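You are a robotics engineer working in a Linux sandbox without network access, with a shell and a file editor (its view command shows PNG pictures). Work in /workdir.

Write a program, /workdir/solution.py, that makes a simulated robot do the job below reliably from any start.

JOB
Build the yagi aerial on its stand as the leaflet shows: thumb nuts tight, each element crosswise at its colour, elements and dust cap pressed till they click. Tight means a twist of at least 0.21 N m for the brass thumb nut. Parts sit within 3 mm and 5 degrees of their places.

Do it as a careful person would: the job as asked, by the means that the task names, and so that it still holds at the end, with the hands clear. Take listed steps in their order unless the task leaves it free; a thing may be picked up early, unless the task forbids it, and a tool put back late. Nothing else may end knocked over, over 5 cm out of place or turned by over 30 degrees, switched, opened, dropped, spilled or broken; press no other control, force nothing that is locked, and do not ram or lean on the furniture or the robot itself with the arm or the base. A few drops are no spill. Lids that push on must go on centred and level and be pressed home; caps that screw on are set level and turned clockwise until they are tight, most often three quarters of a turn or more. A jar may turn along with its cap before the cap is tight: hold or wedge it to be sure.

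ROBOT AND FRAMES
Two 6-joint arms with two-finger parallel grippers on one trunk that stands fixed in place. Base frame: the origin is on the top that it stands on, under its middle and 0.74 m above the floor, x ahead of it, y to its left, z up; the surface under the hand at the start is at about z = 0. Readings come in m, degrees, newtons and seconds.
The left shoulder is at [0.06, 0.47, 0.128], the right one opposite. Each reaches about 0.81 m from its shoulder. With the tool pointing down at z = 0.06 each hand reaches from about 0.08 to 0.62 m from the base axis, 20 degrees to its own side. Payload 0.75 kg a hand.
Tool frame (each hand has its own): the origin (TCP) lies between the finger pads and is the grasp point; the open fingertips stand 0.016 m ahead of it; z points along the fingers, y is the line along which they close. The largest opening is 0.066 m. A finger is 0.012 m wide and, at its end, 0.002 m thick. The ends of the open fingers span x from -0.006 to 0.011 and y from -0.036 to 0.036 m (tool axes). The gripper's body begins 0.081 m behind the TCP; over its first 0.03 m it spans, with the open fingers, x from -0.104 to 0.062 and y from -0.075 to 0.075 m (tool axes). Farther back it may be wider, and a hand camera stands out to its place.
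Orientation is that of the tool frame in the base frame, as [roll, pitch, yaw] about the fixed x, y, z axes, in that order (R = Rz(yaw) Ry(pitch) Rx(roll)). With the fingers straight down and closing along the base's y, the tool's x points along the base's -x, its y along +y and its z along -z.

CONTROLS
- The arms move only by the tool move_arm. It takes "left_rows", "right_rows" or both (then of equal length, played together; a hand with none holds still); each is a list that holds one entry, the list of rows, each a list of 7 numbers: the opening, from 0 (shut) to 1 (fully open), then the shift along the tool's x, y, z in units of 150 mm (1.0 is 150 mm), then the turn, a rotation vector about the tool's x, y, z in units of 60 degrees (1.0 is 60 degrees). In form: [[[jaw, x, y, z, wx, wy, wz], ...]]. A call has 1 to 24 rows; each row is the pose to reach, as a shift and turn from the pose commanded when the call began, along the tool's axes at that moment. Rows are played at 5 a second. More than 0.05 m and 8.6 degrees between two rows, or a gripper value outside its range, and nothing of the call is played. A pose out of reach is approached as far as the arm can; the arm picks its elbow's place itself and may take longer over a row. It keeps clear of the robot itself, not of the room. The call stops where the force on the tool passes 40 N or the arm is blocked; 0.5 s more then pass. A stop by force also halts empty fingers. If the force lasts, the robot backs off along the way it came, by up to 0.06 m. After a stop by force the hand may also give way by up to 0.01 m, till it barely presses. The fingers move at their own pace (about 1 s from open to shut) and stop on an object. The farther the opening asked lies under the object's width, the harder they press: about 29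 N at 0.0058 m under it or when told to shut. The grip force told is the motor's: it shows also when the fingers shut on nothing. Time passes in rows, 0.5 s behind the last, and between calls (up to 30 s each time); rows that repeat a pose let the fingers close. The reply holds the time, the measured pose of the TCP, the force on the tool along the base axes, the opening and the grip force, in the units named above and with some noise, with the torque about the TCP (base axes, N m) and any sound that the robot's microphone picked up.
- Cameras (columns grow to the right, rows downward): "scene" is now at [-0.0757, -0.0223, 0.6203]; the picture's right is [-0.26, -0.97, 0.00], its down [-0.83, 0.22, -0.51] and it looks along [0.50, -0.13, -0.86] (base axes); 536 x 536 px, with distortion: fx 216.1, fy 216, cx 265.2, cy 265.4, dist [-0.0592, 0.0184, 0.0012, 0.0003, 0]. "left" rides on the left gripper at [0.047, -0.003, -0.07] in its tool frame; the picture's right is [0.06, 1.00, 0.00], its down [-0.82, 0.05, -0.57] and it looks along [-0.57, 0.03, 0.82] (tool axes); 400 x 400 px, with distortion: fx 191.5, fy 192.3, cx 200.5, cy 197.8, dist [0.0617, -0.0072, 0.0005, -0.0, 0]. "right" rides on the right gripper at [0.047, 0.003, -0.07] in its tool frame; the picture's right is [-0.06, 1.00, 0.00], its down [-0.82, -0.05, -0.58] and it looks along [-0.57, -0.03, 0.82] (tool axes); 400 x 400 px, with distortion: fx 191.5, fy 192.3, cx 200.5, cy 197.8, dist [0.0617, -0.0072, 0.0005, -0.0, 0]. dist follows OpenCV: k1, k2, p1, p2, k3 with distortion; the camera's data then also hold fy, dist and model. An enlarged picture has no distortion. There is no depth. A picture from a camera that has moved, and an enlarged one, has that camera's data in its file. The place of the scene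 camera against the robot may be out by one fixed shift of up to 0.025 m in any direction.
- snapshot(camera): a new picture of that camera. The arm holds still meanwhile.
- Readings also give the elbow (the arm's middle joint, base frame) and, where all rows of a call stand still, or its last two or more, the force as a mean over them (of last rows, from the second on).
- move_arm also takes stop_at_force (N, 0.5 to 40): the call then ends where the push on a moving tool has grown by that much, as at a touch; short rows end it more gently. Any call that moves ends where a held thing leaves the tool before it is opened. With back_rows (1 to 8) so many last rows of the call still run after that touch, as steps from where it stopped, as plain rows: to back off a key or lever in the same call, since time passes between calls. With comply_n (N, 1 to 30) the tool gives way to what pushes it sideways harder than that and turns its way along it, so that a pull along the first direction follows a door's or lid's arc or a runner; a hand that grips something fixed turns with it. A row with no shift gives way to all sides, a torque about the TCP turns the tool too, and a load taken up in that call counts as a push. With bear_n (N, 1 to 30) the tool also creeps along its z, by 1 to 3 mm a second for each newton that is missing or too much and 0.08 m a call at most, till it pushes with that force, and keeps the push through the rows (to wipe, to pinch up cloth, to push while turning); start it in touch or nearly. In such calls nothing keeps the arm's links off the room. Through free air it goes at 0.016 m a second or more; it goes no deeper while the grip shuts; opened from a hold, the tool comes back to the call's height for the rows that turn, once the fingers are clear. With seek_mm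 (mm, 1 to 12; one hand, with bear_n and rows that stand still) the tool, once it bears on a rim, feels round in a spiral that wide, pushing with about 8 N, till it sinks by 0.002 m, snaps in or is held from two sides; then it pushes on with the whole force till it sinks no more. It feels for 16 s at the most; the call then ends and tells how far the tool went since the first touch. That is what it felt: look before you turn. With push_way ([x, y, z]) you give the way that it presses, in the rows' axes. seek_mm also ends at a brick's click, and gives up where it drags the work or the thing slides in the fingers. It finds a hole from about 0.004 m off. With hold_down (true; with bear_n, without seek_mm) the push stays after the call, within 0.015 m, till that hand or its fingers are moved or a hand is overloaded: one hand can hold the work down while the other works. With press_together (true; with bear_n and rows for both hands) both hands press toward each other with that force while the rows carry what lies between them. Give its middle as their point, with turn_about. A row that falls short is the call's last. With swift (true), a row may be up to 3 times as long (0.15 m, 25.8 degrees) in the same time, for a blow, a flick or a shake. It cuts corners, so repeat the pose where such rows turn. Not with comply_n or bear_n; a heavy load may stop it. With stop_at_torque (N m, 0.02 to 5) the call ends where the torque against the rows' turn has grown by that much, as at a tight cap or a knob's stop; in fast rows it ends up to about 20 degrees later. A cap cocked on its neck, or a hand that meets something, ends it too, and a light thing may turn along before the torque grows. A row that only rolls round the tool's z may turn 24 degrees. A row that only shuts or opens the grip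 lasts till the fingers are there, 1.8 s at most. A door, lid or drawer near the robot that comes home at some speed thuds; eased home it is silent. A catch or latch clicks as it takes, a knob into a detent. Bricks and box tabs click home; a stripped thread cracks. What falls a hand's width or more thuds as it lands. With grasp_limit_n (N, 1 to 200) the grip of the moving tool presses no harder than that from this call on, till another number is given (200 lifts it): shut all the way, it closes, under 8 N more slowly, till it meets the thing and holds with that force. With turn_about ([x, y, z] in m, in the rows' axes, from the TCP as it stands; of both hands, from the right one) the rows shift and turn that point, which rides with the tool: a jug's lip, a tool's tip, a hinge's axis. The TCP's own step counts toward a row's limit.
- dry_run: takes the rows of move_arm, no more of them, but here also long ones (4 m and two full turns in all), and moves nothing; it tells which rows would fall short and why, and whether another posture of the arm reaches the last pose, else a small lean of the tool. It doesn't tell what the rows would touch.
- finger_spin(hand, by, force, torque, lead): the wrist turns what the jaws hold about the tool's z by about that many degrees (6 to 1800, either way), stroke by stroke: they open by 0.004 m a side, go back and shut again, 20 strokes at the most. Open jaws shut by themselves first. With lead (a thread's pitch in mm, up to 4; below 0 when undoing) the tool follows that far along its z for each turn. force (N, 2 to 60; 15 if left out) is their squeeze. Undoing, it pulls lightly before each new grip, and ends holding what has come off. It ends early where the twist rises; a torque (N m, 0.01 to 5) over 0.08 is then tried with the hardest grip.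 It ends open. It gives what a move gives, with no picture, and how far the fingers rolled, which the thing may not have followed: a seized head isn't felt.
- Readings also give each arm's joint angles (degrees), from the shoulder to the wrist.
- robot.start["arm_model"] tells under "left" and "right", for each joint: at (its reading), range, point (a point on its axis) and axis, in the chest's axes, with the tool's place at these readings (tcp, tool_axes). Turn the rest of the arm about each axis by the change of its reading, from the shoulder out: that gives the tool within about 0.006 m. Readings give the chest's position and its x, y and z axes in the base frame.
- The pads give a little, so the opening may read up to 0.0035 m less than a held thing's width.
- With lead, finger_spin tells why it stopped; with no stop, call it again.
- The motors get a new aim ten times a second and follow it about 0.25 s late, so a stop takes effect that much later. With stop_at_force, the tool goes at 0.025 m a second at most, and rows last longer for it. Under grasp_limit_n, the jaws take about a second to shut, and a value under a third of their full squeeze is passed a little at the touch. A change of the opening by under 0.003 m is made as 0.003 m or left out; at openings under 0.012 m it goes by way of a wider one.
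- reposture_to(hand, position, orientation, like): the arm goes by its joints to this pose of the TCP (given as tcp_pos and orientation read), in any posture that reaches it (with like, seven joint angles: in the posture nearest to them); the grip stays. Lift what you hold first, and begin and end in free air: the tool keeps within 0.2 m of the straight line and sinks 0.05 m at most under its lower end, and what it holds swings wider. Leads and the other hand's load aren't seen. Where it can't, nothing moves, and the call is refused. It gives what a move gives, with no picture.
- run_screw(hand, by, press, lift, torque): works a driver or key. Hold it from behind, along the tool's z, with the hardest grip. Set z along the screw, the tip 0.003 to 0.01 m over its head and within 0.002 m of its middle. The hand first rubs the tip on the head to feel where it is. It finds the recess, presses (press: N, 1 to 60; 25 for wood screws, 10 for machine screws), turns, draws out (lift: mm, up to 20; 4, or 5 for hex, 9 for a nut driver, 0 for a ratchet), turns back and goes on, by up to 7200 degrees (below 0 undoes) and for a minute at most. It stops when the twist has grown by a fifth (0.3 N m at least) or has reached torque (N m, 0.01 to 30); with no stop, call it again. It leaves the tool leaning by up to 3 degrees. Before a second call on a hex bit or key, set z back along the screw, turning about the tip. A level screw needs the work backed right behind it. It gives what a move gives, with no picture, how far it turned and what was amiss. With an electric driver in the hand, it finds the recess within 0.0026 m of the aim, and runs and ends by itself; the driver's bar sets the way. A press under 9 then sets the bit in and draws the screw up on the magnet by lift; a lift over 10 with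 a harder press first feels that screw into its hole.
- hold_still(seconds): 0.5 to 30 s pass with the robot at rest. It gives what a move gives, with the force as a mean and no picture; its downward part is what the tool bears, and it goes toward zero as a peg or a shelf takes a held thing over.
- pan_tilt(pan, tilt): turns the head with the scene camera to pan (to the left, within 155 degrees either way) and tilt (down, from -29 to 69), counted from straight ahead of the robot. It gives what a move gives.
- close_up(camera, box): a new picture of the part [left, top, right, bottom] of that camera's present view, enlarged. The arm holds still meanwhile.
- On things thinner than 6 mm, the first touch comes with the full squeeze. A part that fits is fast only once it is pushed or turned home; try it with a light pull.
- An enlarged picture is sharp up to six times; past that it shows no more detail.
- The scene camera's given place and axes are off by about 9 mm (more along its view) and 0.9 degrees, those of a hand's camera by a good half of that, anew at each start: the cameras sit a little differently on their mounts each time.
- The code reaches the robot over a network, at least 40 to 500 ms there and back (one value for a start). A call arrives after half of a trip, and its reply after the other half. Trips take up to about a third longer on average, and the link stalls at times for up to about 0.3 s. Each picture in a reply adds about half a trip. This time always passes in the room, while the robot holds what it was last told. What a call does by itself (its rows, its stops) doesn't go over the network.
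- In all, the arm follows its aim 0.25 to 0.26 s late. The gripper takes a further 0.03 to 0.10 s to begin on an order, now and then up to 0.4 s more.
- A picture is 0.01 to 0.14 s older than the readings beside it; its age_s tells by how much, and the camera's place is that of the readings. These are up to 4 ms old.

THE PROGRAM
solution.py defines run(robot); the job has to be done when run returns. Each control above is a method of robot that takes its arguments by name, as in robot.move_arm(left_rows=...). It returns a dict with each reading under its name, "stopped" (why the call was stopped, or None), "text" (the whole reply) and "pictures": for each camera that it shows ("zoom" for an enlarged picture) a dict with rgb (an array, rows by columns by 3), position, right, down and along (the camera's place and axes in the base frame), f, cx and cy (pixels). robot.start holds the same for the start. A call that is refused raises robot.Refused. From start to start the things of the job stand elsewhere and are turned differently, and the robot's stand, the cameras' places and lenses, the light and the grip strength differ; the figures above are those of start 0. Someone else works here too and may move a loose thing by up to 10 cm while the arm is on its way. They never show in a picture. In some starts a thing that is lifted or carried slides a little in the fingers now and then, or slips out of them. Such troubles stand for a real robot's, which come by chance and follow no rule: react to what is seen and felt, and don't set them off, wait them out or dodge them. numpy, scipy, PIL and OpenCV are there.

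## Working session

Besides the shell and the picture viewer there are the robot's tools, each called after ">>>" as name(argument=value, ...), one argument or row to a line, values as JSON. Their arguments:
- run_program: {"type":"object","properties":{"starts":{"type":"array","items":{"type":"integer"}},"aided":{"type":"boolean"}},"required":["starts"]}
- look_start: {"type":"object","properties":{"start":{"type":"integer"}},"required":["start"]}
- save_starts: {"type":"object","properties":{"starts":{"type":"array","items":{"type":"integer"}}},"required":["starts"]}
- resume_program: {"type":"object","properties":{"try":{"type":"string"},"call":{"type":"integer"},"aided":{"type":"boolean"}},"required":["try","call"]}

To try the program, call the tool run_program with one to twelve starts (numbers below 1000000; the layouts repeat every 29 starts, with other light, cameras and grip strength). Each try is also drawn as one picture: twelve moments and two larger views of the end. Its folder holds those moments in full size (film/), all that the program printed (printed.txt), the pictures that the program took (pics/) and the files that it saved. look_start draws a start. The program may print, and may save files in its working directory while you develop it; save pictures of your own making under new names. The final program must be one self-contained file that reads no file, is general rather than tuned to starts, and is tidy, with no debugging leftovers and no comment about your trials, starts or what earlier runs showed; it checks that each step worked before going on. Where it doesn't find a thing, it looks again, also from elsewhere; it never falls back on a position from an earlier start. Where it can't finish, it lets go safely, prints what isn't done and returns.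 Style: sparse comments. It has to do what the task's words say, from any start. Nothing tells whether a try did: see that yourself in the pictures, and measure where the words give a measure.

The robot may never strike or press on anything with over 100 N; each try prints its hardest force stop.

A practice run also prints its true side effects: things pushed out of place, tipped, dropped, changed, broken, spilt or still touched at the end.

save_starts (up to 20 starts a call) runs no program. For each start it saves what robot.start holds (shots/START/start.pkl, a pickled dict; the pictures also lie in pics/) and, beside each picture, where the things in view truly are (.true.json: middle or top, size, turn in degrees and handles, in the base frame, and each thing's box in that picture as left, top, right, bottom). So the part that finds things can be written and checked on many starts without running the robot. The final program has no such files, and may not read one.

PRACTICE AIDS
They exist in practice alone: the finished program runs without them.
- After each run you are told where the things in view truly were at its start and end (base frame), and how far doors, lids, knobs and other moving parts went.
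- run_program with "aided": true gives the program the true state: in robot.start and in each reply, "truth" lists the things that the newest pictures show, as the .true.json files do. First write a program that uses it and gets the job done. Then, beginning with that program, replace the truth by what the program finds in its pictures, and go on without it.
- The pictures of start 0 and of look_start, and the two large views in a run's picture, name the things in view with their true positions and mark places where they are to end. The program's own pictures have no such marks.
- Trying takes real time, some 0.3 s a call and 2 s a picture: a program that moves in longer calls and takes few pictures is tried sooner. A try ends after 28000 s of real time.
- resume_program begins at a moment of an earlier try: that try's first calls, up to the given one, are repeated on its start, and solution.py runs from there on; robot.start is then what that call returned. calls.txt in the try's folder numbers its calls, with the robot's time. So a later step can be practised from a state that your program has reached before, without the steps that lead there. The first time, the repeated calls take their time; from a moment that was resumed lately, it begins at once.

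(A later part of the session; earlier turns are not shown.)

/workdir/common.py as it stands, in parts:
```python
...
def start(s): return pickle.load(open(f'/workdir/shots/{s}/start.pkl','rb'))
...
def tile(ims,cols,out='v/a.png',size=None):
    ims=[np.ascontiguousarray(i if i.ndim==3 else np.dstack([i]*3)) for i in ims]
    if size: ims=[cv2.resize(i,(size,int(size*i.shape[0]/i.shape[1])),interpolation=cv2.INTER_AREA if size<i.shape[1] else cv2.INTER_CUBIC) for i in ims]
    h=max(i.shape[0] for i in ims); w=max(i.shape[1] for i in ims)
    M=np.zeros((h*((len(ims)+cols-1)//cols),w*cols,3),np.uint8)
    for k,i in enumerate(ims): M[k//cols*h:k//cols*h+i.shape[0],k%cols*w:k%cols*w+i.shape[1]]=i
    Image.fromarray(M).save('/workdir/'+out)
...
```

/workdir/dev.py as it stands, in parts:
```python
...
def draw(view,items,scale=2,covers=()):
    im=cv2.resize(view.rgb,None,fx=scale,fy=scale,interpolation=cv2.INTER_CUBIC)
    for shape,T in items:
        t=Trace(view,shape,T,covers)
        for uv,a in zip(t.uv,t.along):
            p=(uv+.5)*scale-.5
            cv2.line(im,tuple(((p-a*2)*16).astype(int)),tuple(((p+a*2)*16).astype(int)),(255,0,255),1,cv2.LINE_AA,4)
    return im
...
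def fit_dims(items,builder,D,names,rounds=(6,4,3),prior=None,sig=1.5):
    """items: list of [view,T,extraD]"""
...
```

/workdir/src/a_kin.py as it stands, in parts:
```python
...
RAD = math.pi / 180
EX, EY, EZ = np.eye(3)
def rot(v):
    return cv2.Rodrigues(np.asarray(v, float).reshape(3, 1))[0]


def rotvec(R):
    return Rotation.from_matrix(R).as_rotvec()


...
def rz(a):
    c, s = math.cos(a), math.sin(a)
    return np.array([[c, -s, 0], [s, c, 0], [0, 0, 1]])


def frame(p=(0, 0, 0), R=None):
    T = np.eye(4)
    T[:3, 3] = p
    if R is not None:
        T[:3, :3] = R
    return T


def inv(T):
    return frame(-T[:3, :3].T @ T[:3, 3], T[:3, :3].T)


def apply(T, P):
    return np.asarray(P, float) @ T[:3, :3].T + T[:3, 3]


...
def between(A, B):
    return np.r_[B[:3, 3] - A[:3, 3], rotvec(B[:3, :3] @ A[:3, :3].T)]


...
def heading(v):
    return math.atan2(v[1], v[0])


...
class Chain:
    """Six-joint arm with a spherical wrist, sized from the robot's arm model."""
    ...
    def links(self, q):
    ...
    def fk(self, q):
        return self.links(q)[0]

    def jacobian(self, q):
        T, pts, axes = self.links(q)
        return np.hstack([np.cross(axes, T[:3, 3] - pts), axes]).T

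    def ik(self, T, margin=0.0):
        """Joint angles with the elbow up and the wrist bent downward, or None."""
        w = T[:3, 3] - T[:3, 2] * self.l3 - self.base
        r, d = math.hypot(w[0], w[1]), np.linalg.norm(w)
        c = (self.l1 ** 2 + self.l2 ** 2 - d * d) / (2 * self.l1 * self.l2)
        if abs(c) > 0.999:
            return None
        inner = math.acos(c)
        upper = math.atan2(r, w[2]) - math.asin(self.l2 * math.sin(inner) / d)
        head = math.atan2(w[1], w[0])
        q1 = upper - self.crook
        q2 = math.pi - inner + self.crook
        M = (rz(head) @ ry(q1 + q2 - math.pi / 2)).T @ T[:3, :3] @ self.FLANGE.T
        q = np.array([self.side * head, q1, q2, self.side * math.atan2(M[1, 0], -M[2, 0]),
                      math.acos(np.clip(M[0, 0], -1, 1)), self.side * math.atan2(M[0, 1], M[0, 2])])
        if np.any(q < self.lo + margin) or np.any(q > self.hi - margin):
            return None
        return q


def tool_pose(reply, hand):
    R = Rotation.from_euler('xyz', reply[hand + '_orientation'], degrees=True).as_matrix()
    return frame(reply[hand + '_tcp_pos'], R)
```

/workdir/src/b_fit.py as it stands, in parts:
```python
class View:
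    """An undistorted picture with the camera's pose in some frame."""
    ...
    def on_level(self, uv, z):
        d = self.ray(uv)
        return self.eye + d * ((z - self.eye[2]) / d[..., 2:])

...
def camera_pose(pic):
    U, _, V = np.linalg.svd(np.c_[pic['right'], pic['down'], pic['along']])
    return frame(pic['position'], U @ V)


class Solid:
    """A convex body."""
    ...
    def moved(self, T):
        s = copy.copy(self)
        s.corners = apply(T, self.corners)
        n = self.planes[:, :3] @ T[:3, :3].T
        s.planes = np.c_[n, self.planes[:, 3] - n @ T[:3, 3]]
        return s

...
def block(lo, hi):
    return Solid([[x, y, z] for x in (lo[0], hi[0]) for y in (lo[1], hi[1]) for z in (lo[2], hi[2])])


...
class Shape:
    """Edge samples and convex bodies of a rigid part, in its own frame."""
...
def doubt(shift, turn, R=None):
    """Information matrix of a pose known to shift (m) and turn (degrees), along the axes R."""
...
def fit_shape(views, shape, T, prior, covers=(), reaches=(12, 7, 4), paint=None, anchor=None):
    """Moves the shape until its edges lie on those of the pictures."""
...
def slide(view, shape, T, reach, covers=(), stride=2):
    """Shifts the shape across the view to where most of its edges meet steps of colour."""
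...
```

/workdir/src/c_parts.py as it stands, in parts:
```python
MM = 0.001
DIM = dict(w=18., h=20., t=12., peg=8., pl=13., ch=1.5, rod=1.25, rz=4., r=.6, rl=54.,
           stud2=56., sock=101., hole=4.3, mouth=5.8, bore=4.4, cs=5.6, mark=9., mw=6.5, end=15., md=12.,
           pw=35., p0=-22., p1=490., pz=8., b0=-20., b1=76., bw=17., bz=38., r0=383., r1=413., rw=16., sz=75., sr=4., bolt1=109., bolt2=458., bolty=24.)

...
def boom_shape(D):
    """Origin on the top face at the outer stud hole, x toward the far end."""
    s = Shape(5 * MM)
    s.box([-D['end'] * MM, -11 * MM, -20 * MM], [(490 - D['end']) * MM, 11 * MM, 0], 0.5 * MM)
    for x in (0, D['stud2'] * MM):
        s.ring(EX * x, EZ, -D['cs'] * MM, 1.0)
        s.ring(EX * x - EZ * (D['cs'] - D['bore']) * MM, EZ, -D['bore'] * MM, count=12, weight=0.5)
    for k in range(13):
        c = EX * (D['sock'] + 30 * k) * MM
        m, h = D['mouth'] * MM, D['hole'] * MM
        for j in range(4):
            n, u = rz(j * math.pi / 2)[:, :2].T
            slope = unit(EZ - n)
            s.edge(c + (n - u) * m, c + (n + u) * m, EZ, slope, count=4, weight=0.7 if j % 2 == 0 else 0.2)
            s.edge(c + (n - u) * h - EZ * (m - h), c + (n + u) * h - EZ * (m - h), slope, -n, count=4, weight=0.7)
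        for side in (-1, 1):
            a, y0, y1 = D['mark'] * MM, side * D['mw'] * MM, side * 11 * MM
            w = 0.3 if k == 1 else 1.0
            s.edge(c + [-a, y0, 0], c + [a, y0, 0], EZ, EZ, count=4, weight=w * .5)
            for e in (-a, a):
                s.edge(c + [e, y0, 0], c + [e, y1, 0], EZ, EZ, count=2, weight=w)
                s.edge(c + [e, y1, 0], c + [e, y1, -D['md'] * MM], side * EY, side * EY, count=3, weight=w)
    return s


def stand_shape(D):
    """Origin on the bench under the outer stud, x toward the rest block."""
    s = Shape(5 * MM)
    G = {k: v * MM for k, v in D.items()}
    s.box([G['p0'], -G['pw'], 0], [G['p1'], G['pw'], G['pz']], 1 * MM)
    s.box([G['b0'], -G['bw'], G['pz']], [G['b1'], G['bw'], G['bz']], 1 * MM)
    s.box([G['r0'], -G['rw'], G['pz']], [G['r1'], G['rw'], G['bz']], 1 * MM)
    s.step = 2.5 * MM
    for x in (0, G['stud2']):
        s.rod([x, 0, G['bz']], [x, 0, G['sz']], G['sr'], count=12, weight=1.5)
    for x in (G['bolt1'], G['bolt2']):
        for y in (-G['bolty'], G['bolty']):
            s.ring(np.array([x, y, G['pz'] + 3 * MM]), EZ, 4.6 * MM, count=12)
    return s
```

>>> run_program(
  starts=[1,12,21],
  aided=true,
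)

```text
start 1: the program ran to its end; ended at 420 s after 215 calls; force stops 0; side effects: none; picture: runs/010_start1/film.png
truly, at the start (base frame, m): aerial boom middle [0.378, 0.154, 0.01], turned -93.0 degrees; brass thumb nut middle [0.59, 0.279, 0.008], turned -62.0 degrees; brass thumb nut middle [0.498, 0.361, 0.008], turned -172.0 degrees; black reflector middle [0.158, 0.598, 0.006], turned -76.0 degrees; white dipole middle [0.162, 0.323, 0.008], turned -70.0 degrees; red director middle [0.208, 0.415, 0.006], turned 176.0 degrees; red director middle [0.234, 0.693, 0.006], turned 52.0 degrees; red director middle [0.32, -0.168, 0.009], turned 89.0 degrees; yellow director middle [0.47, 0.429, 0.006], turned 30.0 degrees; yellow director middle [0.166, 0.137, 0.006], turned -71.0 degrees; yellow director middle [0.366, -0.38, 0.006], turned 125.0 degrees; yellow director middle [0.208, -0.182, 0.006], turned -28.0 degrees; blue director middle [0.371, 0.616, 0.006], turned -164.0 degrees; blue director middle [0.395, -0.193, 0.006], turned 93.0 degrees; blue director middle [0.195, -0.432, 0.006], turned 70.0 degrees; blue director middle [0.401, -0.291, 0.006], turned 29.0 degrees
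truly, at the end (base frame, m): aerial boom middle [0.378, 0.154, 0.01], turned -93.0 degrees; brass thumb nut middle [0.59, 0.279, 0.008], turned -62.0 degrees; brass thumb nut middle [0.498, 0.361, 0.008], turned -172.0 degrees; white dipole middle [0.162, 0.323, 0.008], turned -70.0 degrees; red director middle [0.208, 0.415, 0.006], turned 176.0 degrees; red director middle [0.32, -0.168, 0.009], turned 89.0 degrees; yellow director middle [0.47, 0.429, 0.006], turned 30.0 degrees; yellow director middle [0.166, 0.137, 0.006], turned -71.0 degrees; yellow director middle [0.366, -0.38, 0.006], turned 125.0 degrees; yellow director middle [0.208, -0.182, 0.006], turned -28.0 degrees; blue director middle [0.371, 0.616, 0.006], turned -164.0 degrees; blue director middle [0.395, -0.193, 0.006], turned 93.0 degrees; blue director middle [0.195, -0.432, 0.006], turned 70.0 degrees; blue director middle [0.401, -0.291, 0.006], turned 29.0 degrees; orange dust cap middle [0.461, 0.603, 0.007], turned 154.0 degrees; left element block middle [0.29, 0.485, 0.01], turned -90.0 degrees

start 12: the program ran to its end; ended at 364 s after 214 calls; force stops 0; side effects: none; picture: runs/010_start12/film.png
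truly, at the start (base frame, m): aerial boom middle [0.39, 0.1, 0.01], turned -90.0 degrees; brass thumb nut middle [0.439, 0.383, 0.008], turned -119.0 degrees; brass thumb nut middle [0.402, 0.439, 0.008], turned 165.0 degrees; black reflector middle [0.441, 0.178, 0.006], turned -7.0 degrees; white dipole middle [0.2, 0.075, 0.008], turned 57.0 degrees; red director middle [0.403, 0.517, 0.006], turned 49.0 degrees; red director middle [0.339, 0.413, 0.006], turned 39.0 degrees; red director middle [0.446, -0.038, 0.006], turned 9.0 degrees; yellow director middle [0.192, 0.507, 0.006], turned 3.0 degrees; yellow director middle [0.249, -0.469, 0.006], turned -76.0 degrees; yellow director middle [0.129, -0.294, 0.006], turned 176.0 degrees; yellow director middle [0.385, -0.204, 0.006], turned 172.0 degrees; blue director middle [0.424, 0.655, 0.006], turned 164.0 degrees; blue director middle [0.345, -0.076, 0.006], turned -54.0 degrees; blue director middle [0.18, -0.169, 0.006], turned 15.0 degrees; blue director middle [0.166, -0.072, 0.006], turned 153.0 degrees
truly, at the end (base frame, m): aerial boom middle [0.39, 0.1, 0.01], turned -90.0 degrees; brass thumb nut middle [0.439, 0.383, 0.008], turned -119.0 degrees; brass thumb nut middle [0.402, 0.439, 0.008], turned 165.0 degrees; black reflector middle [0.441, 0.178, 0.006], turned -7.0 degrees; white dipole middle [0.2, 0.075, 0.008], turned 57.0 degrees; red director middle [0.403, 0.517, 0.006], turned 49.0 degrees; red director middle [0.339, 0.413, 0.006], turned 39.0 degrees; red director middle [0.446, -0.038, 0.006], turned 9.0 degrees; yellow director middle [0.249, -0.469, 0.006], turned -76.0 degrees; yellow director middle [0.129, -0.294, 0.006], turned 176.0 degrees; yellow director middle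 [0.385, -0.204, 0.006], turned 172.0 degrees; blue director middle [0.345, -0.076, 0.006], turned -54.0 degrees; blue director middle [0.18, -0.169, 0.006], turned 15.0 degrees; blue director middle [0.166, -0.072, 0.006], turned 153.0 degrees; left element block middle [0.29, 0.485, 0.01], turned -90.0 degrees

start 21: the program ran to its end; ended at 428 s after 213 calls; force stops 0; side effects: none; picture: runs/010_start21/film.png
truly, at the start (base frame, m): aerial boom middle [0.353, -0.081, 0.01], turned -90.0 degrees; brass thumb nut middle [0.411, 0.06, 0.008], turned -127.0 degrees; brass thumb nut middle [0.507, 0.219, 0.008], turned -59.0 degrees; black reflector middle [0.127, 0.06, 0.006], turned -157.0 degrees; white dipole middle [0.468, 0.14, 0.008], turned -80.0 degrees; red director middle [0.22, 0.215, 0.006], turned 81.0 degrees; red director middle [0.46, 0.3, 0.006], turned 174.0 degrees; red director middle [0.13, -0.158, 0.006], turned 81.0 degrees; yellow director middle [0.124, 0.335, 0.006], turned 56.0 degrees; yellow director middle [0.445, -0.074, 0.006], turned -36.0 degrees; yellow director middle [0.405, -0.615, 0.006], turned 21.0 degrees; yellow director middle [0.469, -0.292, 0.006], turned 44.0 degrees; blue director middle [0.227, 0.043, 0.006], turned -8.0 degrees; blue director middle [0.172, -0.076, 0.006], turned -84.0 degrees; blue director middle [0.401, -0.414, 0.006], turned 148.0 degrees; blue director middle [0.451, -0.509, 0.006], turned 120.0 degrees
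truly, at the end (base frame, m): aerial boom middle [0.353, -0.081, 0.01], turned -90.0 degrees; brass thumb nut middle [0.411, 0.06, 0.008], turned -127.0 degrees; brass thumb nut middle [0.507, 0.219, 0.008], turned -59.0 degrees; black reflector middle [0.127, 0.06, 0.006], turned -157.0 degrees; white dipole middle [0.468, 0.14, 0.008], turned -80.0 degrees; red director middle [0.22, 0.215, 0.006], turned 81.0 degrees; red director middle [0.46, 0.3, 0.006], turned 174.0 degrees; red director middle [0.13, -0.158, 0.006], turned 81.0 degrees; yellow director middle [0.124, 0.335, 0.006], turned 56.0 degrees; yellow director middle [0.445, -0.074, 0.006], turned -36.0 degrees; yellow director middle [0.405, -0.615, 0.006], turned 21.0 degrees; yellow director middle [0.469, -0.292, 0.006], turned 44.0 degrees; blue director middle [0.227, 0.043, 0.006], turned -8.0 degrees; blue director middle [0.172, -0.076, 0.006], turned -84.0 degrees; blue director middle [0.401, -0.414, 0.006], turned 148.0 degrees; blue director middle [0.451, -0.509, 0.006], turned 120.0 degrees
```

```bash
cd /workdir; ls runs; python3 -c "
from common import *
for d in sorted(glob.glob('runs/*'))[-3:]:
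    th=pickle.load(open(d+'/things.pkl','rb'))
    for k,t in th.items():
        if not any(w in k[0] for w in ('direc','nut','refl','dipole')): print({a:b for a,b in t.items() if a!='box'})
    print()
"
```

```text
002_start1
004_start1
005_start1
006_start1
007_start1
008_start1
009_start1
010_start1
010_start12
010_start21
{'name': 'aerial boom', 'centre': [0.378, 0.154, 0.01], 'size': [0.49, 0.022, 0.02], 'yaw': -93.0, 'tilt': 0, 'foot_top_z': [0.0, 0.02]}
{'name': 'orange dust cap', 'centre': [0.461, 0.603, 0.007], 'size': [0.016, 0.016, 0.014], 'yaw': 154.0, 'tilt': 0, 'foot_top_z': [0.0, 0.014]}
{'name': 'left element block', 'centre': [0.29, 0.485, 0.01], 'size': [0.192, 0.06, 0.02], 'yaw': -90.0, 'tilt': 0, 'foot_top_z': [0.0, 0.02]}
{'name': 'leaflet', 'centre': [0.621, -0.016, 0.133], 'size': [0.42, 0.193, 0.265], 'yaw': -103.0, 'tilt': 0, 'foot_top_z': [0.0, 0.265]}
{'name': 'right element block', 'centre': [0.29, -0.295, 0.01], 'size': [0.224, 0.06, 0.02], 'yaw': -90.0, 'tilt': 0, 'foot_top_z': [0.0, 0.02]}

{'name': 'aerial boom', 'centre': [0.39, 0.1, 0.01], 'size': [0.49, 0.022, 0.02], 'yaw': -90.0, 'tilt': 0, 'foot_top_z': [0.0, 0.02]}
{'name': 'left element block', 'centre': [0.29, 0.485, 0.01], 'size': [0.192, 0.06, 0.02], 'yaw': -90.0, 'tilt': 0, 'foot_top_z': [0.0, 0.02]}
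{'name': 'leaflet', 'centre': [0.614, 0.073, 0.133], 'size': [0.42, 0.193, 0.265], 'yaw': -99.0, 'tilt': 0, 'foot_top_z': [0.0, 0.265]}
{'name': 'right element block', 'centre': [0.29, -0.295, 0.01], 'size': [0.224, 0.06, 0.02], 'yaw': -90.0, 'tilt': 0, 'foot_top_z': [0.0, 0.02]}
{'name': 'orange dust cap', 'centre': [0.362, 0.604, 0.007], 'size': [0.016, 0.016, 0.014], 'yaw': 0.0, 'tilt': 0, 'foot_top_z': [0.0, 0.014]}

{'name': 'aerial boom', 'centre': [0.353, -0.081, 0.01], 'size': [0.49, 0.022, 0.02], 'yaw': -90.0, 'tilt': 0, 'foot_top_z': [0.0, 0.02]}
```

```bash
cd /workdir; cat > t.py <<'EOF'
from dev import *
ims=[];S=[];B=[]
for s,(bx,by,byaw),sy in ((1,(.378,.154,-93),.33),(12,(.39,.1,-90),.33),(21,(.353,-.081,-90),.13)):
    o=pickle.load(open(f'runs/010_start{s}/out.pkl','rb'))
    V=[View(x['z'],camera_pose(x['z'])) for x in o if x['name']=='scene']
    st,bm=stand_shape(DIM),boom_shape(DIM)
    Ts=frame([.29,sy,0],rz(-90*RAD)); Tb=frame([bx,by,.02],rz(byaw*RAD))@frame([-.23,0,0])
    Ts,a=slide(V[2],st,Ts,40); Tb,b=slide(V[2],bm,Tb,24)
    fs=fit_shape(V[2:6],st,Ts,doubt(.02,2)); fb=fit_shape(V[2:6],bm,Tb,doubt(.02,2))
    print(s,a,b,fs.score,fb.score,fs.T[:3,3]*1e3,rotvec(fs.T[:3,:3]@rz(90*RAD))/RAD,(fb.T@frame([.23,0,-.01]))[:3,3]*1e3,rotvec(fb.T[:3,:3]@rz(90*RAD))/RAD)
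    ims+=[draw(V[k],[(st,fs.T),(bm,fb.T)])[300:800] for k in (4,5)]
tile(ims,2,size=800)
EOF
python3 t.py
```

```text
1 0.5156748006908366 0.32718222108555783 0.741457421087903 0.7241930181732896 [271.51 342.23   4.14] [ 0.78 -0.55 -0.02] [355.17 162.72  17.86] [ 0.76  0.04 -2.65]
12 0.5375715413847222 0.311533497007948 0.6332368514000395 0.7161195270978606 [305.04 329.34  21.9 ] [2.1  2.21 1.62] [424.87  92.43   2.42] [-0.8  -2.21 -0.16]
21 0.5184376426863296 0.45437391063608645 0.7045320128780103 0.7345182185217961 [310.29 145.5    3.35] [ 0.48 -1.31 -0.69] [365.93 -66.94  19.29] [ 0.5  -1.7  -0.33]
```

View /workdir/v/a.png

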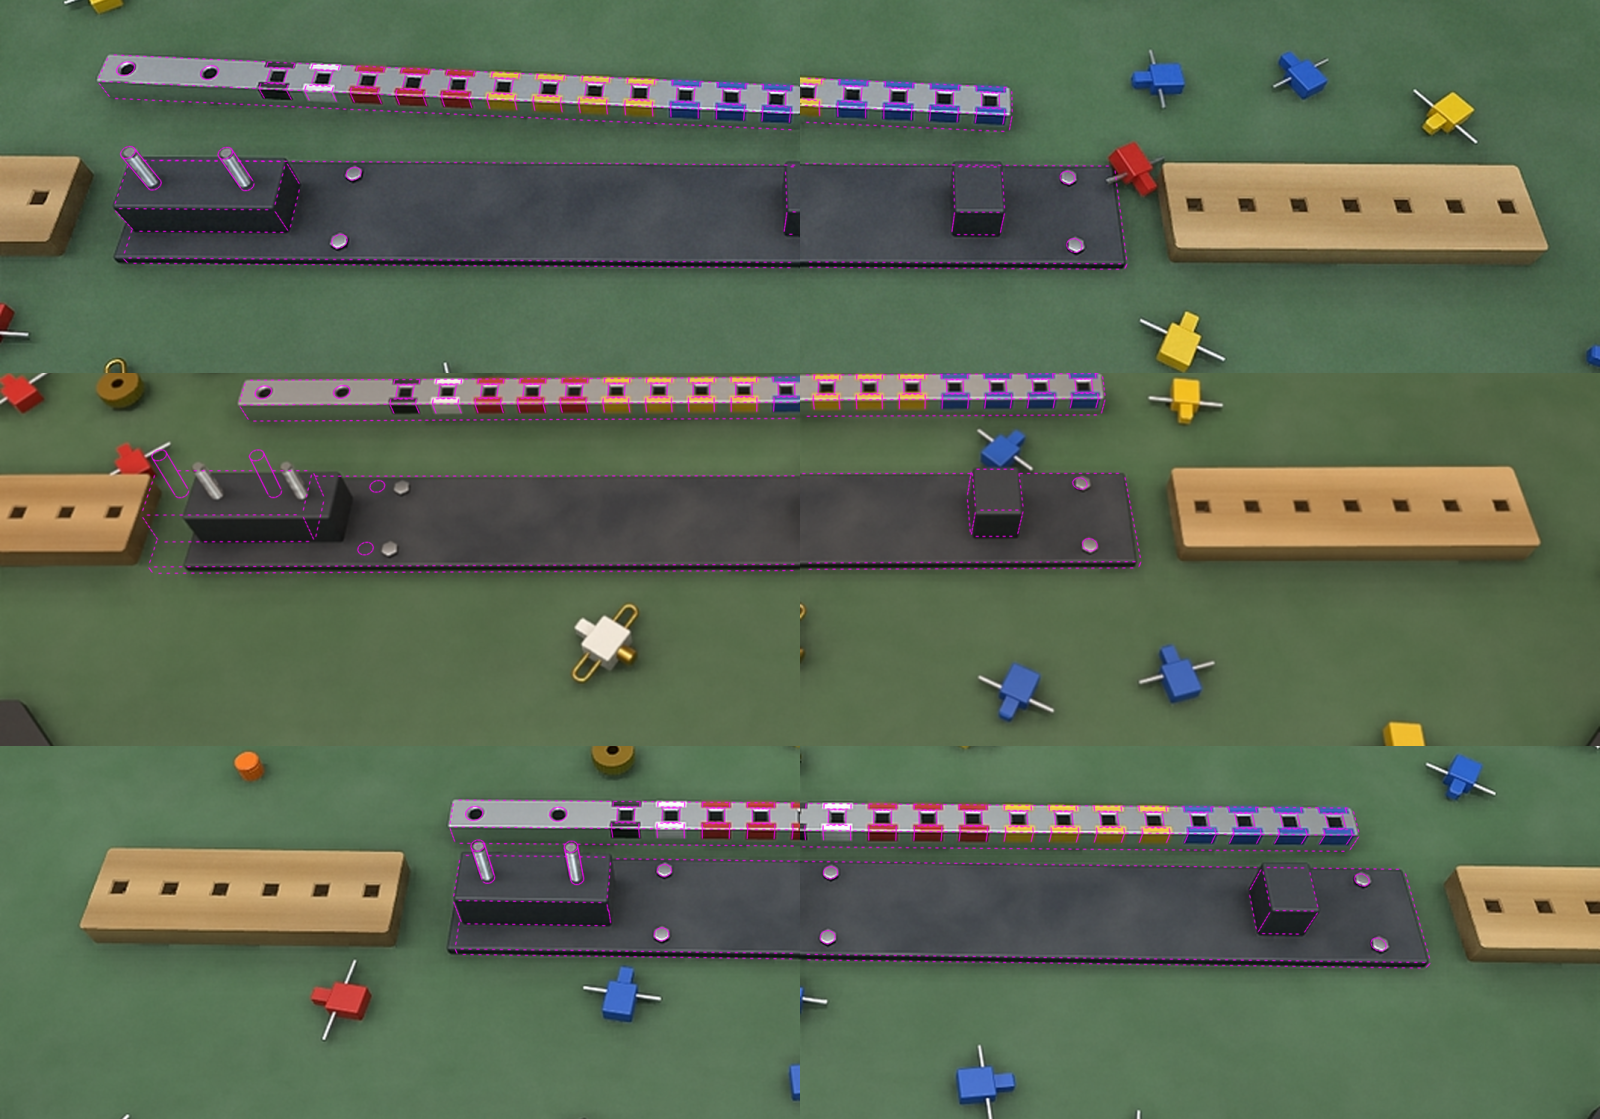

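```bash
cd /workdir; cat >> src/c_parts.py <<'EOF'


def finger_solids(width):
    """The two fingers at this opening, in the tool frame."""
    hull = np.array([[7, 0, 16], [-2, 0, 16], [7, 2, 16], [-2, 2, 16], [19, 4, -40], [19, 30, -40],
                     [-30, 6, -56], [-22, 34, -56], [26, 4, -56], [26, 34, -56]]) * MM
    return [Solid((hull + EY * width / 2) * [1, side, 1]) for side in (-1, 1)]


def joined(*placed):
    s = Shape(0)
    for shape, T in placed:
        t = np.array(shape.rows)
        t[:, :3] = apply(T, t[:, :3])
        for k in (3, 6, 9):
            t[:, k:k + 3] = t[:, k:k + 3] @ T[:3, :3].T
        s.rows += t.tolist()
        s.solids += [x.moved(T) for x in shape.solids]
    return s
EOF
cat > t.py <<'EOF'
from dev import *
res={}
for s,(bx,by,byaw),sy in ((1,(.378,.154,-93),.334),(12,(.39,.1,-90),.334),(21,(.353,-.081,-90),.134)):
    o=pickle.load(open(f'runs/010_start{s}/out.pkl','rb'))
    V=[View(x['z'],camera_pose(x['z'])) for x in o if x['name']=='scene']
    st,bm=stand_shape(DIM),boom_shape(DIM)
    best=None
    for dz in (-.02,-.01,0,.01,.02):
        Ts=frame([.29,sy,dz],rz(-90*RAD)); Ts,a=slide(V[2],st,Ts,50); f=fit_shape(V[2:6],st,Ts,doubt(.02,2))
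        if best is None or f.score>best.score: best=f
    fs=best; E=fs.T@inv(frame([.29,sy,0],rz(-90*RAD)))
    Tb=E@frame([bx,by,.02],rz(byaw*RAD))@frame([-.23,0,0]); Tb,b=slide(V[2],bm,Tb,12); fb=fit_shape(V[2:6],bm,Tb,doubt(.01,1))
    rel=inv(fs.T)@fb.T; rel=frame([*rel[:2,3],.02],rz(heading(rel[:3,0])))
    W=frame([bx,by,.02],rz(byaw*RAD))@frame([-.23,0,0])@inv(rel)
    print(s,fs.score,fb.score,fs.T[:3,3]*1e3,'stand by truth',W[:3,3]*1e3,heading(W[:3,0])/RAD)
    W=frame(W[:3,3],rz(-90*RAD))
    both=joined((st,np.eye(4)),(bm,rel)); L=[]; ims=[]
    for x in o:
        if x['name']!='cal': continue
        v=View(x['z'],camera_pose(x['z'])); tool=tool_pose(x['r'],x['h']); cov=[f.moved(tool) for f in finger_solids(.06)]
        best=None
        for dz in (0,-.008,.008):
          for dyaw in (0,-3,3):
            c=v.on_level(np.array([200,120.]),.02); T=frame(c+[0,0,dz],rz(dyaw*RAD))@frame(-c)@W
            T,a=slide(v,both,T,50,cov); f=fit_shape([v],both,T,doubt(.03,4),cov)
            if best is None or f.score>best.score: best=f
        L.append(dict(h=x['h'],v=v,T=best.T,score=best.score,tool=tool,cov=cov,cmd=x['cmd'],r=x['r'],fit=best)); 
    print(np.array([l['score'] for l in L]))
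    res[s]=dict(L=L,rel=rel,W=W,V=V,fs=fs,fb=fb)
    if s==1: tile([draw(l['v'],[(both,l['T'])],1,l['cov']) for l in L[::5][:8]],4)
for s in res:
    for l in res[s]['L']: l['fit']=l['fit'].info; l['v']=dict(rgb=l['v'].rgb,f=l['v'].f,cx=l['v'].c[0],cy=l['v'].c[1],pose=l['v'].pose); l['cov']=None
    res[s]['V']=None; res[s]['fs']=res[s]['fs'].T; res[s]['fb']=res[s]['fb'].T
pickle.dump(res,open('cal.pkl','wb'))
EOF
time python3 t.py
```

```text
1 0.7420077178906279 0.7256347166719878 [271.48 342.22   4.21] stand by truth [295.15 333.79   0.  ] -90.36348411493478
[0.54 0.56 0.63 0.68 0.54 0.64 0.56 0.66 0.55 0.55 0.56 0.58 0.56 0.59 0.6  0.66 0.54 0.6  0.55 0.56 0.54 0.54 0.55 0.53 0.57 0.58 0.66 0.59 0.67 0.63 0.57 0.57 0.65
 0.61 0.58 0.62 0.66 0.58 0.6  0.55 0.63 0.51 0.56 0.6  0.61 0.53 0.54 0.49 0.58 0.67 0.52 0.58]
12 0.7600710181639347 0.7169654560229108 [330.69 325.4  -18.91] stand by truth [294.49 332.84   0.  ] -89.96519331002122
[0.5  0.57 0.6  0.58 0.6  0.62 0.6  0.53 0.54 0.56 0.61 0.56 0.57 0.56 0.56 0.47 0.55 0.58 0.53 0.57 0.59 0.54 0.55 0.57 0.55 0.52 0.72 0.62 0.62 0.67 0.64 0.63 0.65
 0.54 0.67 0.57 0.56 0.59 0.61 0.62 0.56 0.57 0.6  0.55 0.57 0.6  0.6  0.61 0.65 0.6  0.61 0.59]
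21 0.7047888129192894 0.7370477450608726 [310.28 145.5    3.36] stand by truth [295.66 130.96   0.  ] -90.33714365450948
[0.53 0.58 0.57 0.56 0.47 0.53 0.58 0.61 0.66 0.55 0.61 0.53 0.61 0.55 0.69 0.5  0.44 0.54 0.64 0.64 0.4  0.55 0.65 0.6  0.52 0.54 0.65 0.63 0.65 0.54 0.58 0.59 0.64
 0.59 0.54 0.6  0.62 0.6  0.52 0.66 0.64 0.5  0.57 0.52 0.67 0.54 0.58 0.62 0.57 0.58 0.57 0.52]
real	0m56.410s
user	0m55.352s
sys	0m0.730s
```

View /workdir/v/a.png

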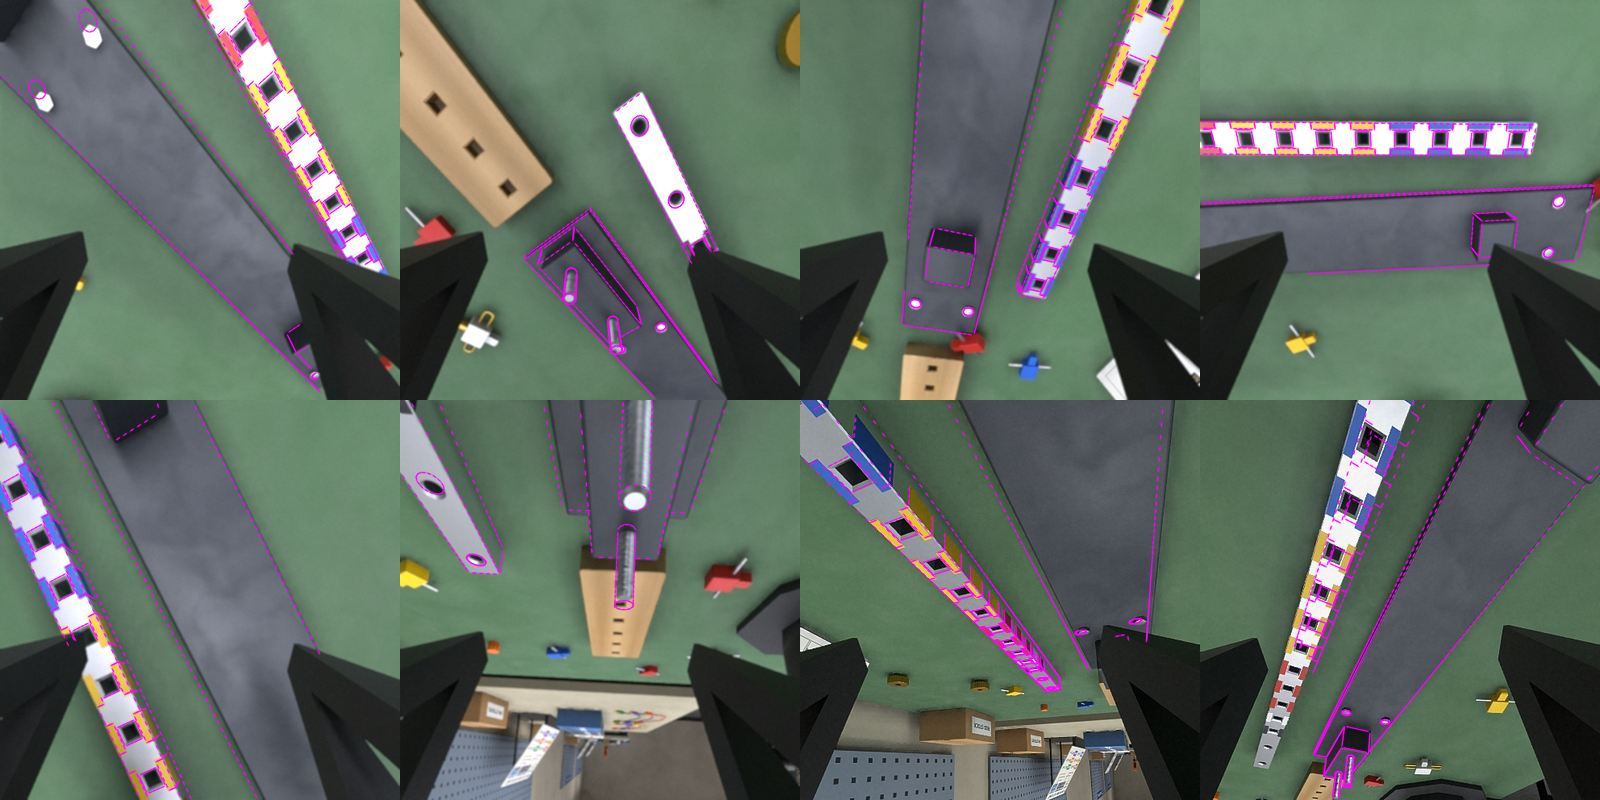

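```bash
cd /workdir; cat > calib_dev.py <<'EOF'
from dev import *
NOM={}
def chains(s):
    d=start(s); return {h:Chain(d['arm_model'][h],np.array(d['chest position'])) for h in ('left','right')}
def gravity(c,q):
    T,pts,axes=c.links(q)
    sh,el,wr=pts[1],pts[2],pts[3]
    masses=[(0.8,sh+(el-sh)*.7,1),(0.32,el+(wr-el)*.35,2),(0.41,el+(wr-el)*.83,3),(0.12,wr+T[:3,2]*.05,4),(0.8,apply(T,[-.01,0,-.1]),5)]
    tau=np.zeros(6)
    for m,p,last in masses:
        tau[:last+1]+=(np.cross(p-pts[:last+1],[0,0,-9.81*m])*axes[:last+1]).sum(1)
    return tau
EOF
cat > t.py <<'EOF'
from calib_dev import *
res=pickle.load(open('cal.pkl','rb'))
st,bm=stand_shape(DIM),boom_shape(DIM)
for s,R in res.items():
    C=chains(s); L=R['L']
    for l in L:
        l['v']=View(l['v'],l['v']['pose']); l['X']=inv(l['tool'])@l['v'].pose; l['cov']=[f.moved(l['tool']) for f in finger_solids(.06)]
    XN={h:np.median([l['X'] for l in L if l['h']==h],0) for h in C}
    for h in XN: U,_,V=np.linalg.svd(XN[h][:3,:3]); XN[h][:3,:3]=U@V
    for l in L:
        l['q']=C[l['h']].ik(l['v'].pose@inv(XN[l['h']])); l['tau']=gravity(C[l['h']],l['q'])
        l['obs']=[(0,inv(l['v'].pose)@l['T'],l['T'],doubt(.002,.5))]
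    def cam(x,l):
        k=0 if l['h']=='left' else 1; p=x[6+k*18:24+k*18]
        return nudged2(C[l['h']].fk(l['q']+p[:6]+p[6:12]*l['tau'])@XN[l['h']],p[12:18])
    def nudged2(T,p): return T@frame(p[:3],rot(p[3:]))
    def things(x):
        W=R['W']@frame([x[0],x[1],0],rz(x[2])); return W, R['W']@R['rel']@frame([x[3],x[4],0],rz(x[5]))
    sig=np.r_[.02,.02,.03,.002,.002,.01,np.tile(np.r_[np.ones(6)*3*RAD,np.ones(6)*1*RAD,np.ones(3)*.004,np.ones(3)*.5*RAD],2)]
    def resid(x):
        out=[x/sig]; TT=things(x)
        for l in L:
            Cc=cam(x,l)
            for k,rel,T,info in l['obs']:
                pred=l['v'].pose@inv(Cc)@TT[k]
                out.append(np.linalg.cholesky(info+1e-3*np.eye(6)).T@between(T,pred))
        return np.concatenate(out)
    x=np.zeros(42)
    for rnd in range(3):
        x=least_squares(resid,x,loss='cauchy',f_scale=2,x_scale=sig,max_nfev=12).x
        TT=things(x)
        for l in L:
            E=l['v'].pose@inv(cam(x,l)); l['obs']=[]; l['sc']=[]
            for k,sh in enumerate((st,bm)):
                f=fit_shape([l['v']],sh,E@TT[k],doubt(.006,1),l['cov'],reaches=(10,6,4) if rnd==0 else (6,4)); l['sc'].append(f.score)
                if f.count>40:
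                    # allow 0.3 mm / 0.1 deg of unmodelled error at the camera
                    lever=f.T[:3,3]-l['v'].eye; A=np.eye(6); A[:3,3:]=-np.cross(np.eye(3),lever)
                    cov=np.linalg.inv(f.info+doubt(.1,20))+A@np.linalg.inv(doubt(.0004,.12))@A.T
                    l['obs'].append((k,None,f.T,np.linalg.inv(cov)))
    r=resid(x)[42:]
    print(s,'rms',r.std().round(2),np.median(np.abs(r)).round(2),'stand',things(x)[0][:3,3]*1e3,heading(things(x)[0][:3,0])/RAD,'scores',np.mean([l['sc'] for l in L],0))
    for k,h in enumerate(C):
        p=x[6+k*18:24+k*18]; print('  ',h,'off',p[:6]/RAD,'flex',p[6:12]/RAD,'eye',p[12:15]*1e3,p[15:]/RAD)
    R['x']=x; R['TT']=things(x); R['XN']=XN
    for l in L:
        l['cam']=cam(x,l); l['cov']=None; l['v']=dict(rgb=l['v'].rgb,f=l['v'].f,cx=l['v'].c[0],cy=l['v'].c[1],pose=l['v'].pose)
pickle.dump(res,open('cal2.pkl','wb'))
EOF
time python3 t.py
```

```text
Traceback (most recent call last):
  File "/workdir/t.py", line 11, in <module>
    l['q']=C[l['h']].ik(l['v'].pose@inv(XN[l['h']])); l['tau']=gravity(C[l['h']],l['q'])
                                                               ~~~~~~~^^^^^^^^^^^^^^^^^^
  File "/workdir/calib_dev.py", line 6, in gravity
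    T,pts,axes=c.links(q)
               ~~~~~~~^^^
  File "<string>", line 100, in links
TypeError: 'NoneType' object is not subscriptable

real	0m0.936s
user	0m0.779s
sys	0m0.296s
```

```bash
cd /workdir; python3 - <<'EOF'
s=open('src/a_kin.py').read()
s=s.replace('''    def ik(self, T, margin=0.0):''','''    def refined(self, q, T):
        """Joint angles near q that put the tool at T."""
        scale = np.array([1, 1, 1, 0.2, 0.2, 0.2])
        for _ in range(2):
            J = self.jacobian(q) * scale[:, None]
            q = q + np.linalg.solve(J.T @ J + 1e-4 * np.eye(6), J.T @ (between(self.fk(q), T) * scale))
        return q

    def ik(self, T, margin=0.0):''')
open('src/a_kin.py','w').write(s)
s=open('t.py').read()
s=s.replace("l['q']=C[l['h']].ik(l['v'].pose@inv(XN[l['h']]))","l['q']=C[l['h']].refined(np.array(l['r'][l['h']+'_joint angles'])[Chain.USED]*RAD,l['v'].pose@inv(XN[l['h']]))")
open('t.py','w').write(s)
EOF
time python3 t.py
```

```text
1 rms 1.44 0.73 stand [297.11 330.15   0.  ] -90.76371829096372 scores [0.69 0.69]
   left off [ 1.64  0.45 -0.53 -2.82 -2.22 -1.92] flex [ 0.   -0.05 -0.02  0.62  0.2   0.04] eye [ 4.36  1.32 -0.4 ] [-0.09 -0.03 -0.02]
   right off [-0.26  0.71  0.05 -0.57  0.01  0.39] flex [ 0.   -0.03 -0.07 -0.27 -0.43  0.03] eye [6.7  2.54 9.06] [ 0.14 -0.18 -0.18]
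12 rms 1.35 0.66 stand [288.46 328.18   0.  ] -90.16592557426142 scores [0.7 0.7]
   left off [-0.65  0.12  0.58  2.85  0.16  1.24] flex [ 0.   -0.04 -0.18  0.18  0.17  0.05] eye [-4.42  4.59 -6.49] [ 1.   -0.01  0.  ]
   right off [ 0.45  1.34 -1.11 -3.2   2.25  1.31] flex [-0.   -0.02  0.09 -0.37 -0.43  0.04] eye [  2.05   1.92 -10.93] [-0.28 -0.    0.01]
21 rms 1.35 0.48 stand [286.74 131.99   0.  ] -89.46767447737808 scores [0.7  0.72]
   left off [ 0.02  0.18  0.89 -1.92  2.11 -2.84] flex [-0.    0.   -0.27  0.14  0.03 -0.01] eye [-0.32  5.57  8.5 ] [ 0.24 -0.17 -0.03]
   right off [ 0.98  0.07  0.16 -1.24 -1.29  2.87] flex [-0.    0.    0.01 -0.26 -0.01 -0.01] eye [ 0.57  1.1  -6.3 ] [-0.25 -0.34 -0.15]
real	0m37.515s
user	0m45.500s
sys	0m0.320s
```

```bash
cd /workdir; cat > t.py <<'EOF'
from calib_dev import *
res=pickle.load(open('cal2.pkl','rb'))
IS=[];IB=[]
for s,R in res.items():
    for l in R['L']:
        v=View(l['v'],l['v']['pose']); l['v']=v
        cov=[f.moved(l['tool']) for f in finger_solids(.06)]
        for k,_,T,info in l['obs']:
            if l['sc'][k]>.66: (IB if k else IS).append([v,T,{}])
print(len(IS),len(IB))
import dev
D=fit_dims(IB[::3],boom_shape,DIM,['stud2','sock','hole','mouth','bore','cs','mark','mw','end','md'],(6,4,3))
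D['stud2']=56.
D=fit_dims(IS[::2],stand_shape,D,['pw','p0','p1','pz','b0','b1','bw','bz','r0','r1','rw','sz','sr','bolt1','bolt2','bolty'],(8,5,4,3))
EOF
time python3 t.py
```

```text
126 119
{'stud2': (55.4, 0.15), 'sock': (100.58, 0.15), 'hole': (4.3, 1.5), 'mouth': (5.25, 0.02), 'bore': (4.4, 1.5), 'cs': (4.95, 0.04), 'mark': (9.94, 0.02), 'mw': (5.94, 0.02), 'end': (16.76, 0.14), 'md': (12.0, 1.5)}
{'pw': (34.18, 0.04), 'p0': (-26.22, 0.16), 'p1': (483.56, 0.56), 'pz': (4.17, 0.13), 'b0': (-18.47, 0.11), 'b1': (76.35, 0.07), 'bw': (17.37, 0.03), 'bz': (35.53, 0.16), 'r0': (379.97, 0.44), 'r1': (408.91, 0.47), 'rw': (17.63, 0.04), 'sz': (68.08, 0.2), 'sr': (3.09, 0.02), 'bolt1': (108.86, 0.1), 'bolt2': (454.47, 0.52), 'bolty': (24.13, 0.04)}
real	1m17.812s
user	1m55.525s
sys	0m0.551s
```

```bash
cd /workdir; python3 - <<'EOF'
s=open('src/c_parts.py').read()
s=s.replace('''11 * MM, 0], 0.5 * MM)
''','''11 * MM, 0], 0.5 * MM)
    s.solids = [block([-D['end'] * MM, -11 * MM, -20 * MM], [(490 - D['end']) * MM, 11 * MM, -1.6 * MM])]
''')
s=s.replace("sock=101., hole=4.3, mouth=5.8, bore=4.4, cs=5.6, mark=9., mw=6.5, end=15.","sock=101., hole=4.4, mouth=5.9, bore=4.4, cs=5.8, mark=10., mw=6., end=17.")
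s=s.replace("pw=35., p0=-22., p1=490., pz=8., b0=-20., b1=76., bw=17., bz=38., r0=383., r1=413., rw=16., sz=75., sr=4., bolt1=109., bolt2=458., bolty=24.","pw=35., p0=-26., p1=487., pz=8., b0=-18., b1=77., bw=17.5, bz=39., r0=383., r1=413., rw=17.5, sz=73., sr=3.6, bolt1=110., bolt2=459., bolty=24.4, boltz=11.")
s=s.replace("G['pz'] + 3 * MM]","G['boltz']]")
open('src/c_parts.py','w').write(s)
EOF
cat > t.py <<'EOF'
from calib_dev import *
res=pickle.load(open('cal2.pkl','rb'))
I=[]; D=dict(DIM)
for s,R in res.items():
    rel=inv(R['TT'][0])@R['TT'][1]; D[f'x{s}'],D[f'y{s}']=rel[:2,3]*1e3; D[f'a{s}']=heading(rel[:3,0])*200
    for l in R['L'][::2]:
        v=View(l['v'],l['v']['pose'])
        if min(l['sc'])>.62: I.append([v,v.pose@inv(l['cam'])@R['TT'][0],{'s':s}])
print(len(I))
import functools
@functools.lru_cache(None)
def build(items):
    D=dict(items); s=D['s']
    return joined((stand_shape(D),np.eye(4)),(boom_shape(D),frame([D[f'x{s}']*1e-3,D[f'y{s}']*1e-3,.02],rz(D[f'a{s}']/200))))
B=lambda D: build(tuple(sorted(D.items())))
names=['stud2','sock','hole','mouth','bore','cs','mark','mw','end','pw','p0','p1','pz','b0','b1','bw','bz','r0','r1','rw','sz','sr','bolt1','bolt2','bolty','boltz']+[f'{a}{s}' for s in res for a in 'xya']
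D=fit_dims(I,B,D,names,(6,4,3,3))
pickle.dump(D,open('D.pkl','wb'))
o=pickle.load(open('runs/009_start1/out.pkl','rb')); ims=[]
for k in (8,9,10,11):
    v=View(o[k]['z'],camera_pose(o[k]['z'])); sh=B({**D,'s':1}); best=None
    for dz in (-.01,0,.01):
      for dy in (-3,0,3):
        c=v.on_level(np.array([200,200.]),.02); T=frame(c+[0,0,dz],rz(dy*RAD))@frame(-c)@res[1]['TT'][0]
        T,_=slide(v,sh,T,60); f=fit_shape([v],sh,T,doubt(.03,4),reaches=(16,10,6,4))
        if best is None or f.score>best.score: best=f
    ims.append(draw(v,[(sh,best.T)]))
tile(ims,2,size=750)
EOF
time python3 t.py
```

```text
73
{'stud2': (55.33, 0.05), 'sock': (100.36, 0.07), 'hole': (4.88, 0.01), 'mouth': (5.34, 0.01), 'bore': (4.55, 0.04), 'cs': (4.73, 0.03), 'mark': (9.95, 0.01), 'mw': (5.97, 0.02), 'end': (16.93, 0.08), 'pw': (34.28, 0.01), 'p0': (-26.25, 0.08), 'p1': (482.97, 0.1), 'pz': (8.55, 0.05), 'b0': (-18.37, 0.08), 'b1': (75.83, 0.07), 'bw': (17.42, 0.02), 'bz': (40.12, 0.05), 'r0': (379.24, 0.07), 'r1': (408.31, 0.08), 'rw': (17.83, 0.03), 'sz': (72.36, 0.07), 'sr': (3.05, 0.01), 'bolt1': (108.36, 0.07), 'bolt2': (453.87, 0.08), 'bolty': (24.15, 0.03), 'boltz': (12.0, 0.06), 'x1': (-53.67, 0.07), 'y1': (98.83, 0.05), 'a1': (-9.05, 0.03), 'x12': (0.26, 0.07), 'y12': (100.4, 0.06), 'a12': (0.08, 0.04), 'x21': (-19.02, 0.06), 'y21': (61.77, 0.04), 'a21': (1.2, 0.03)}
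real	0m54.703s
user	1m24.118s
sys	0m1.118s
```

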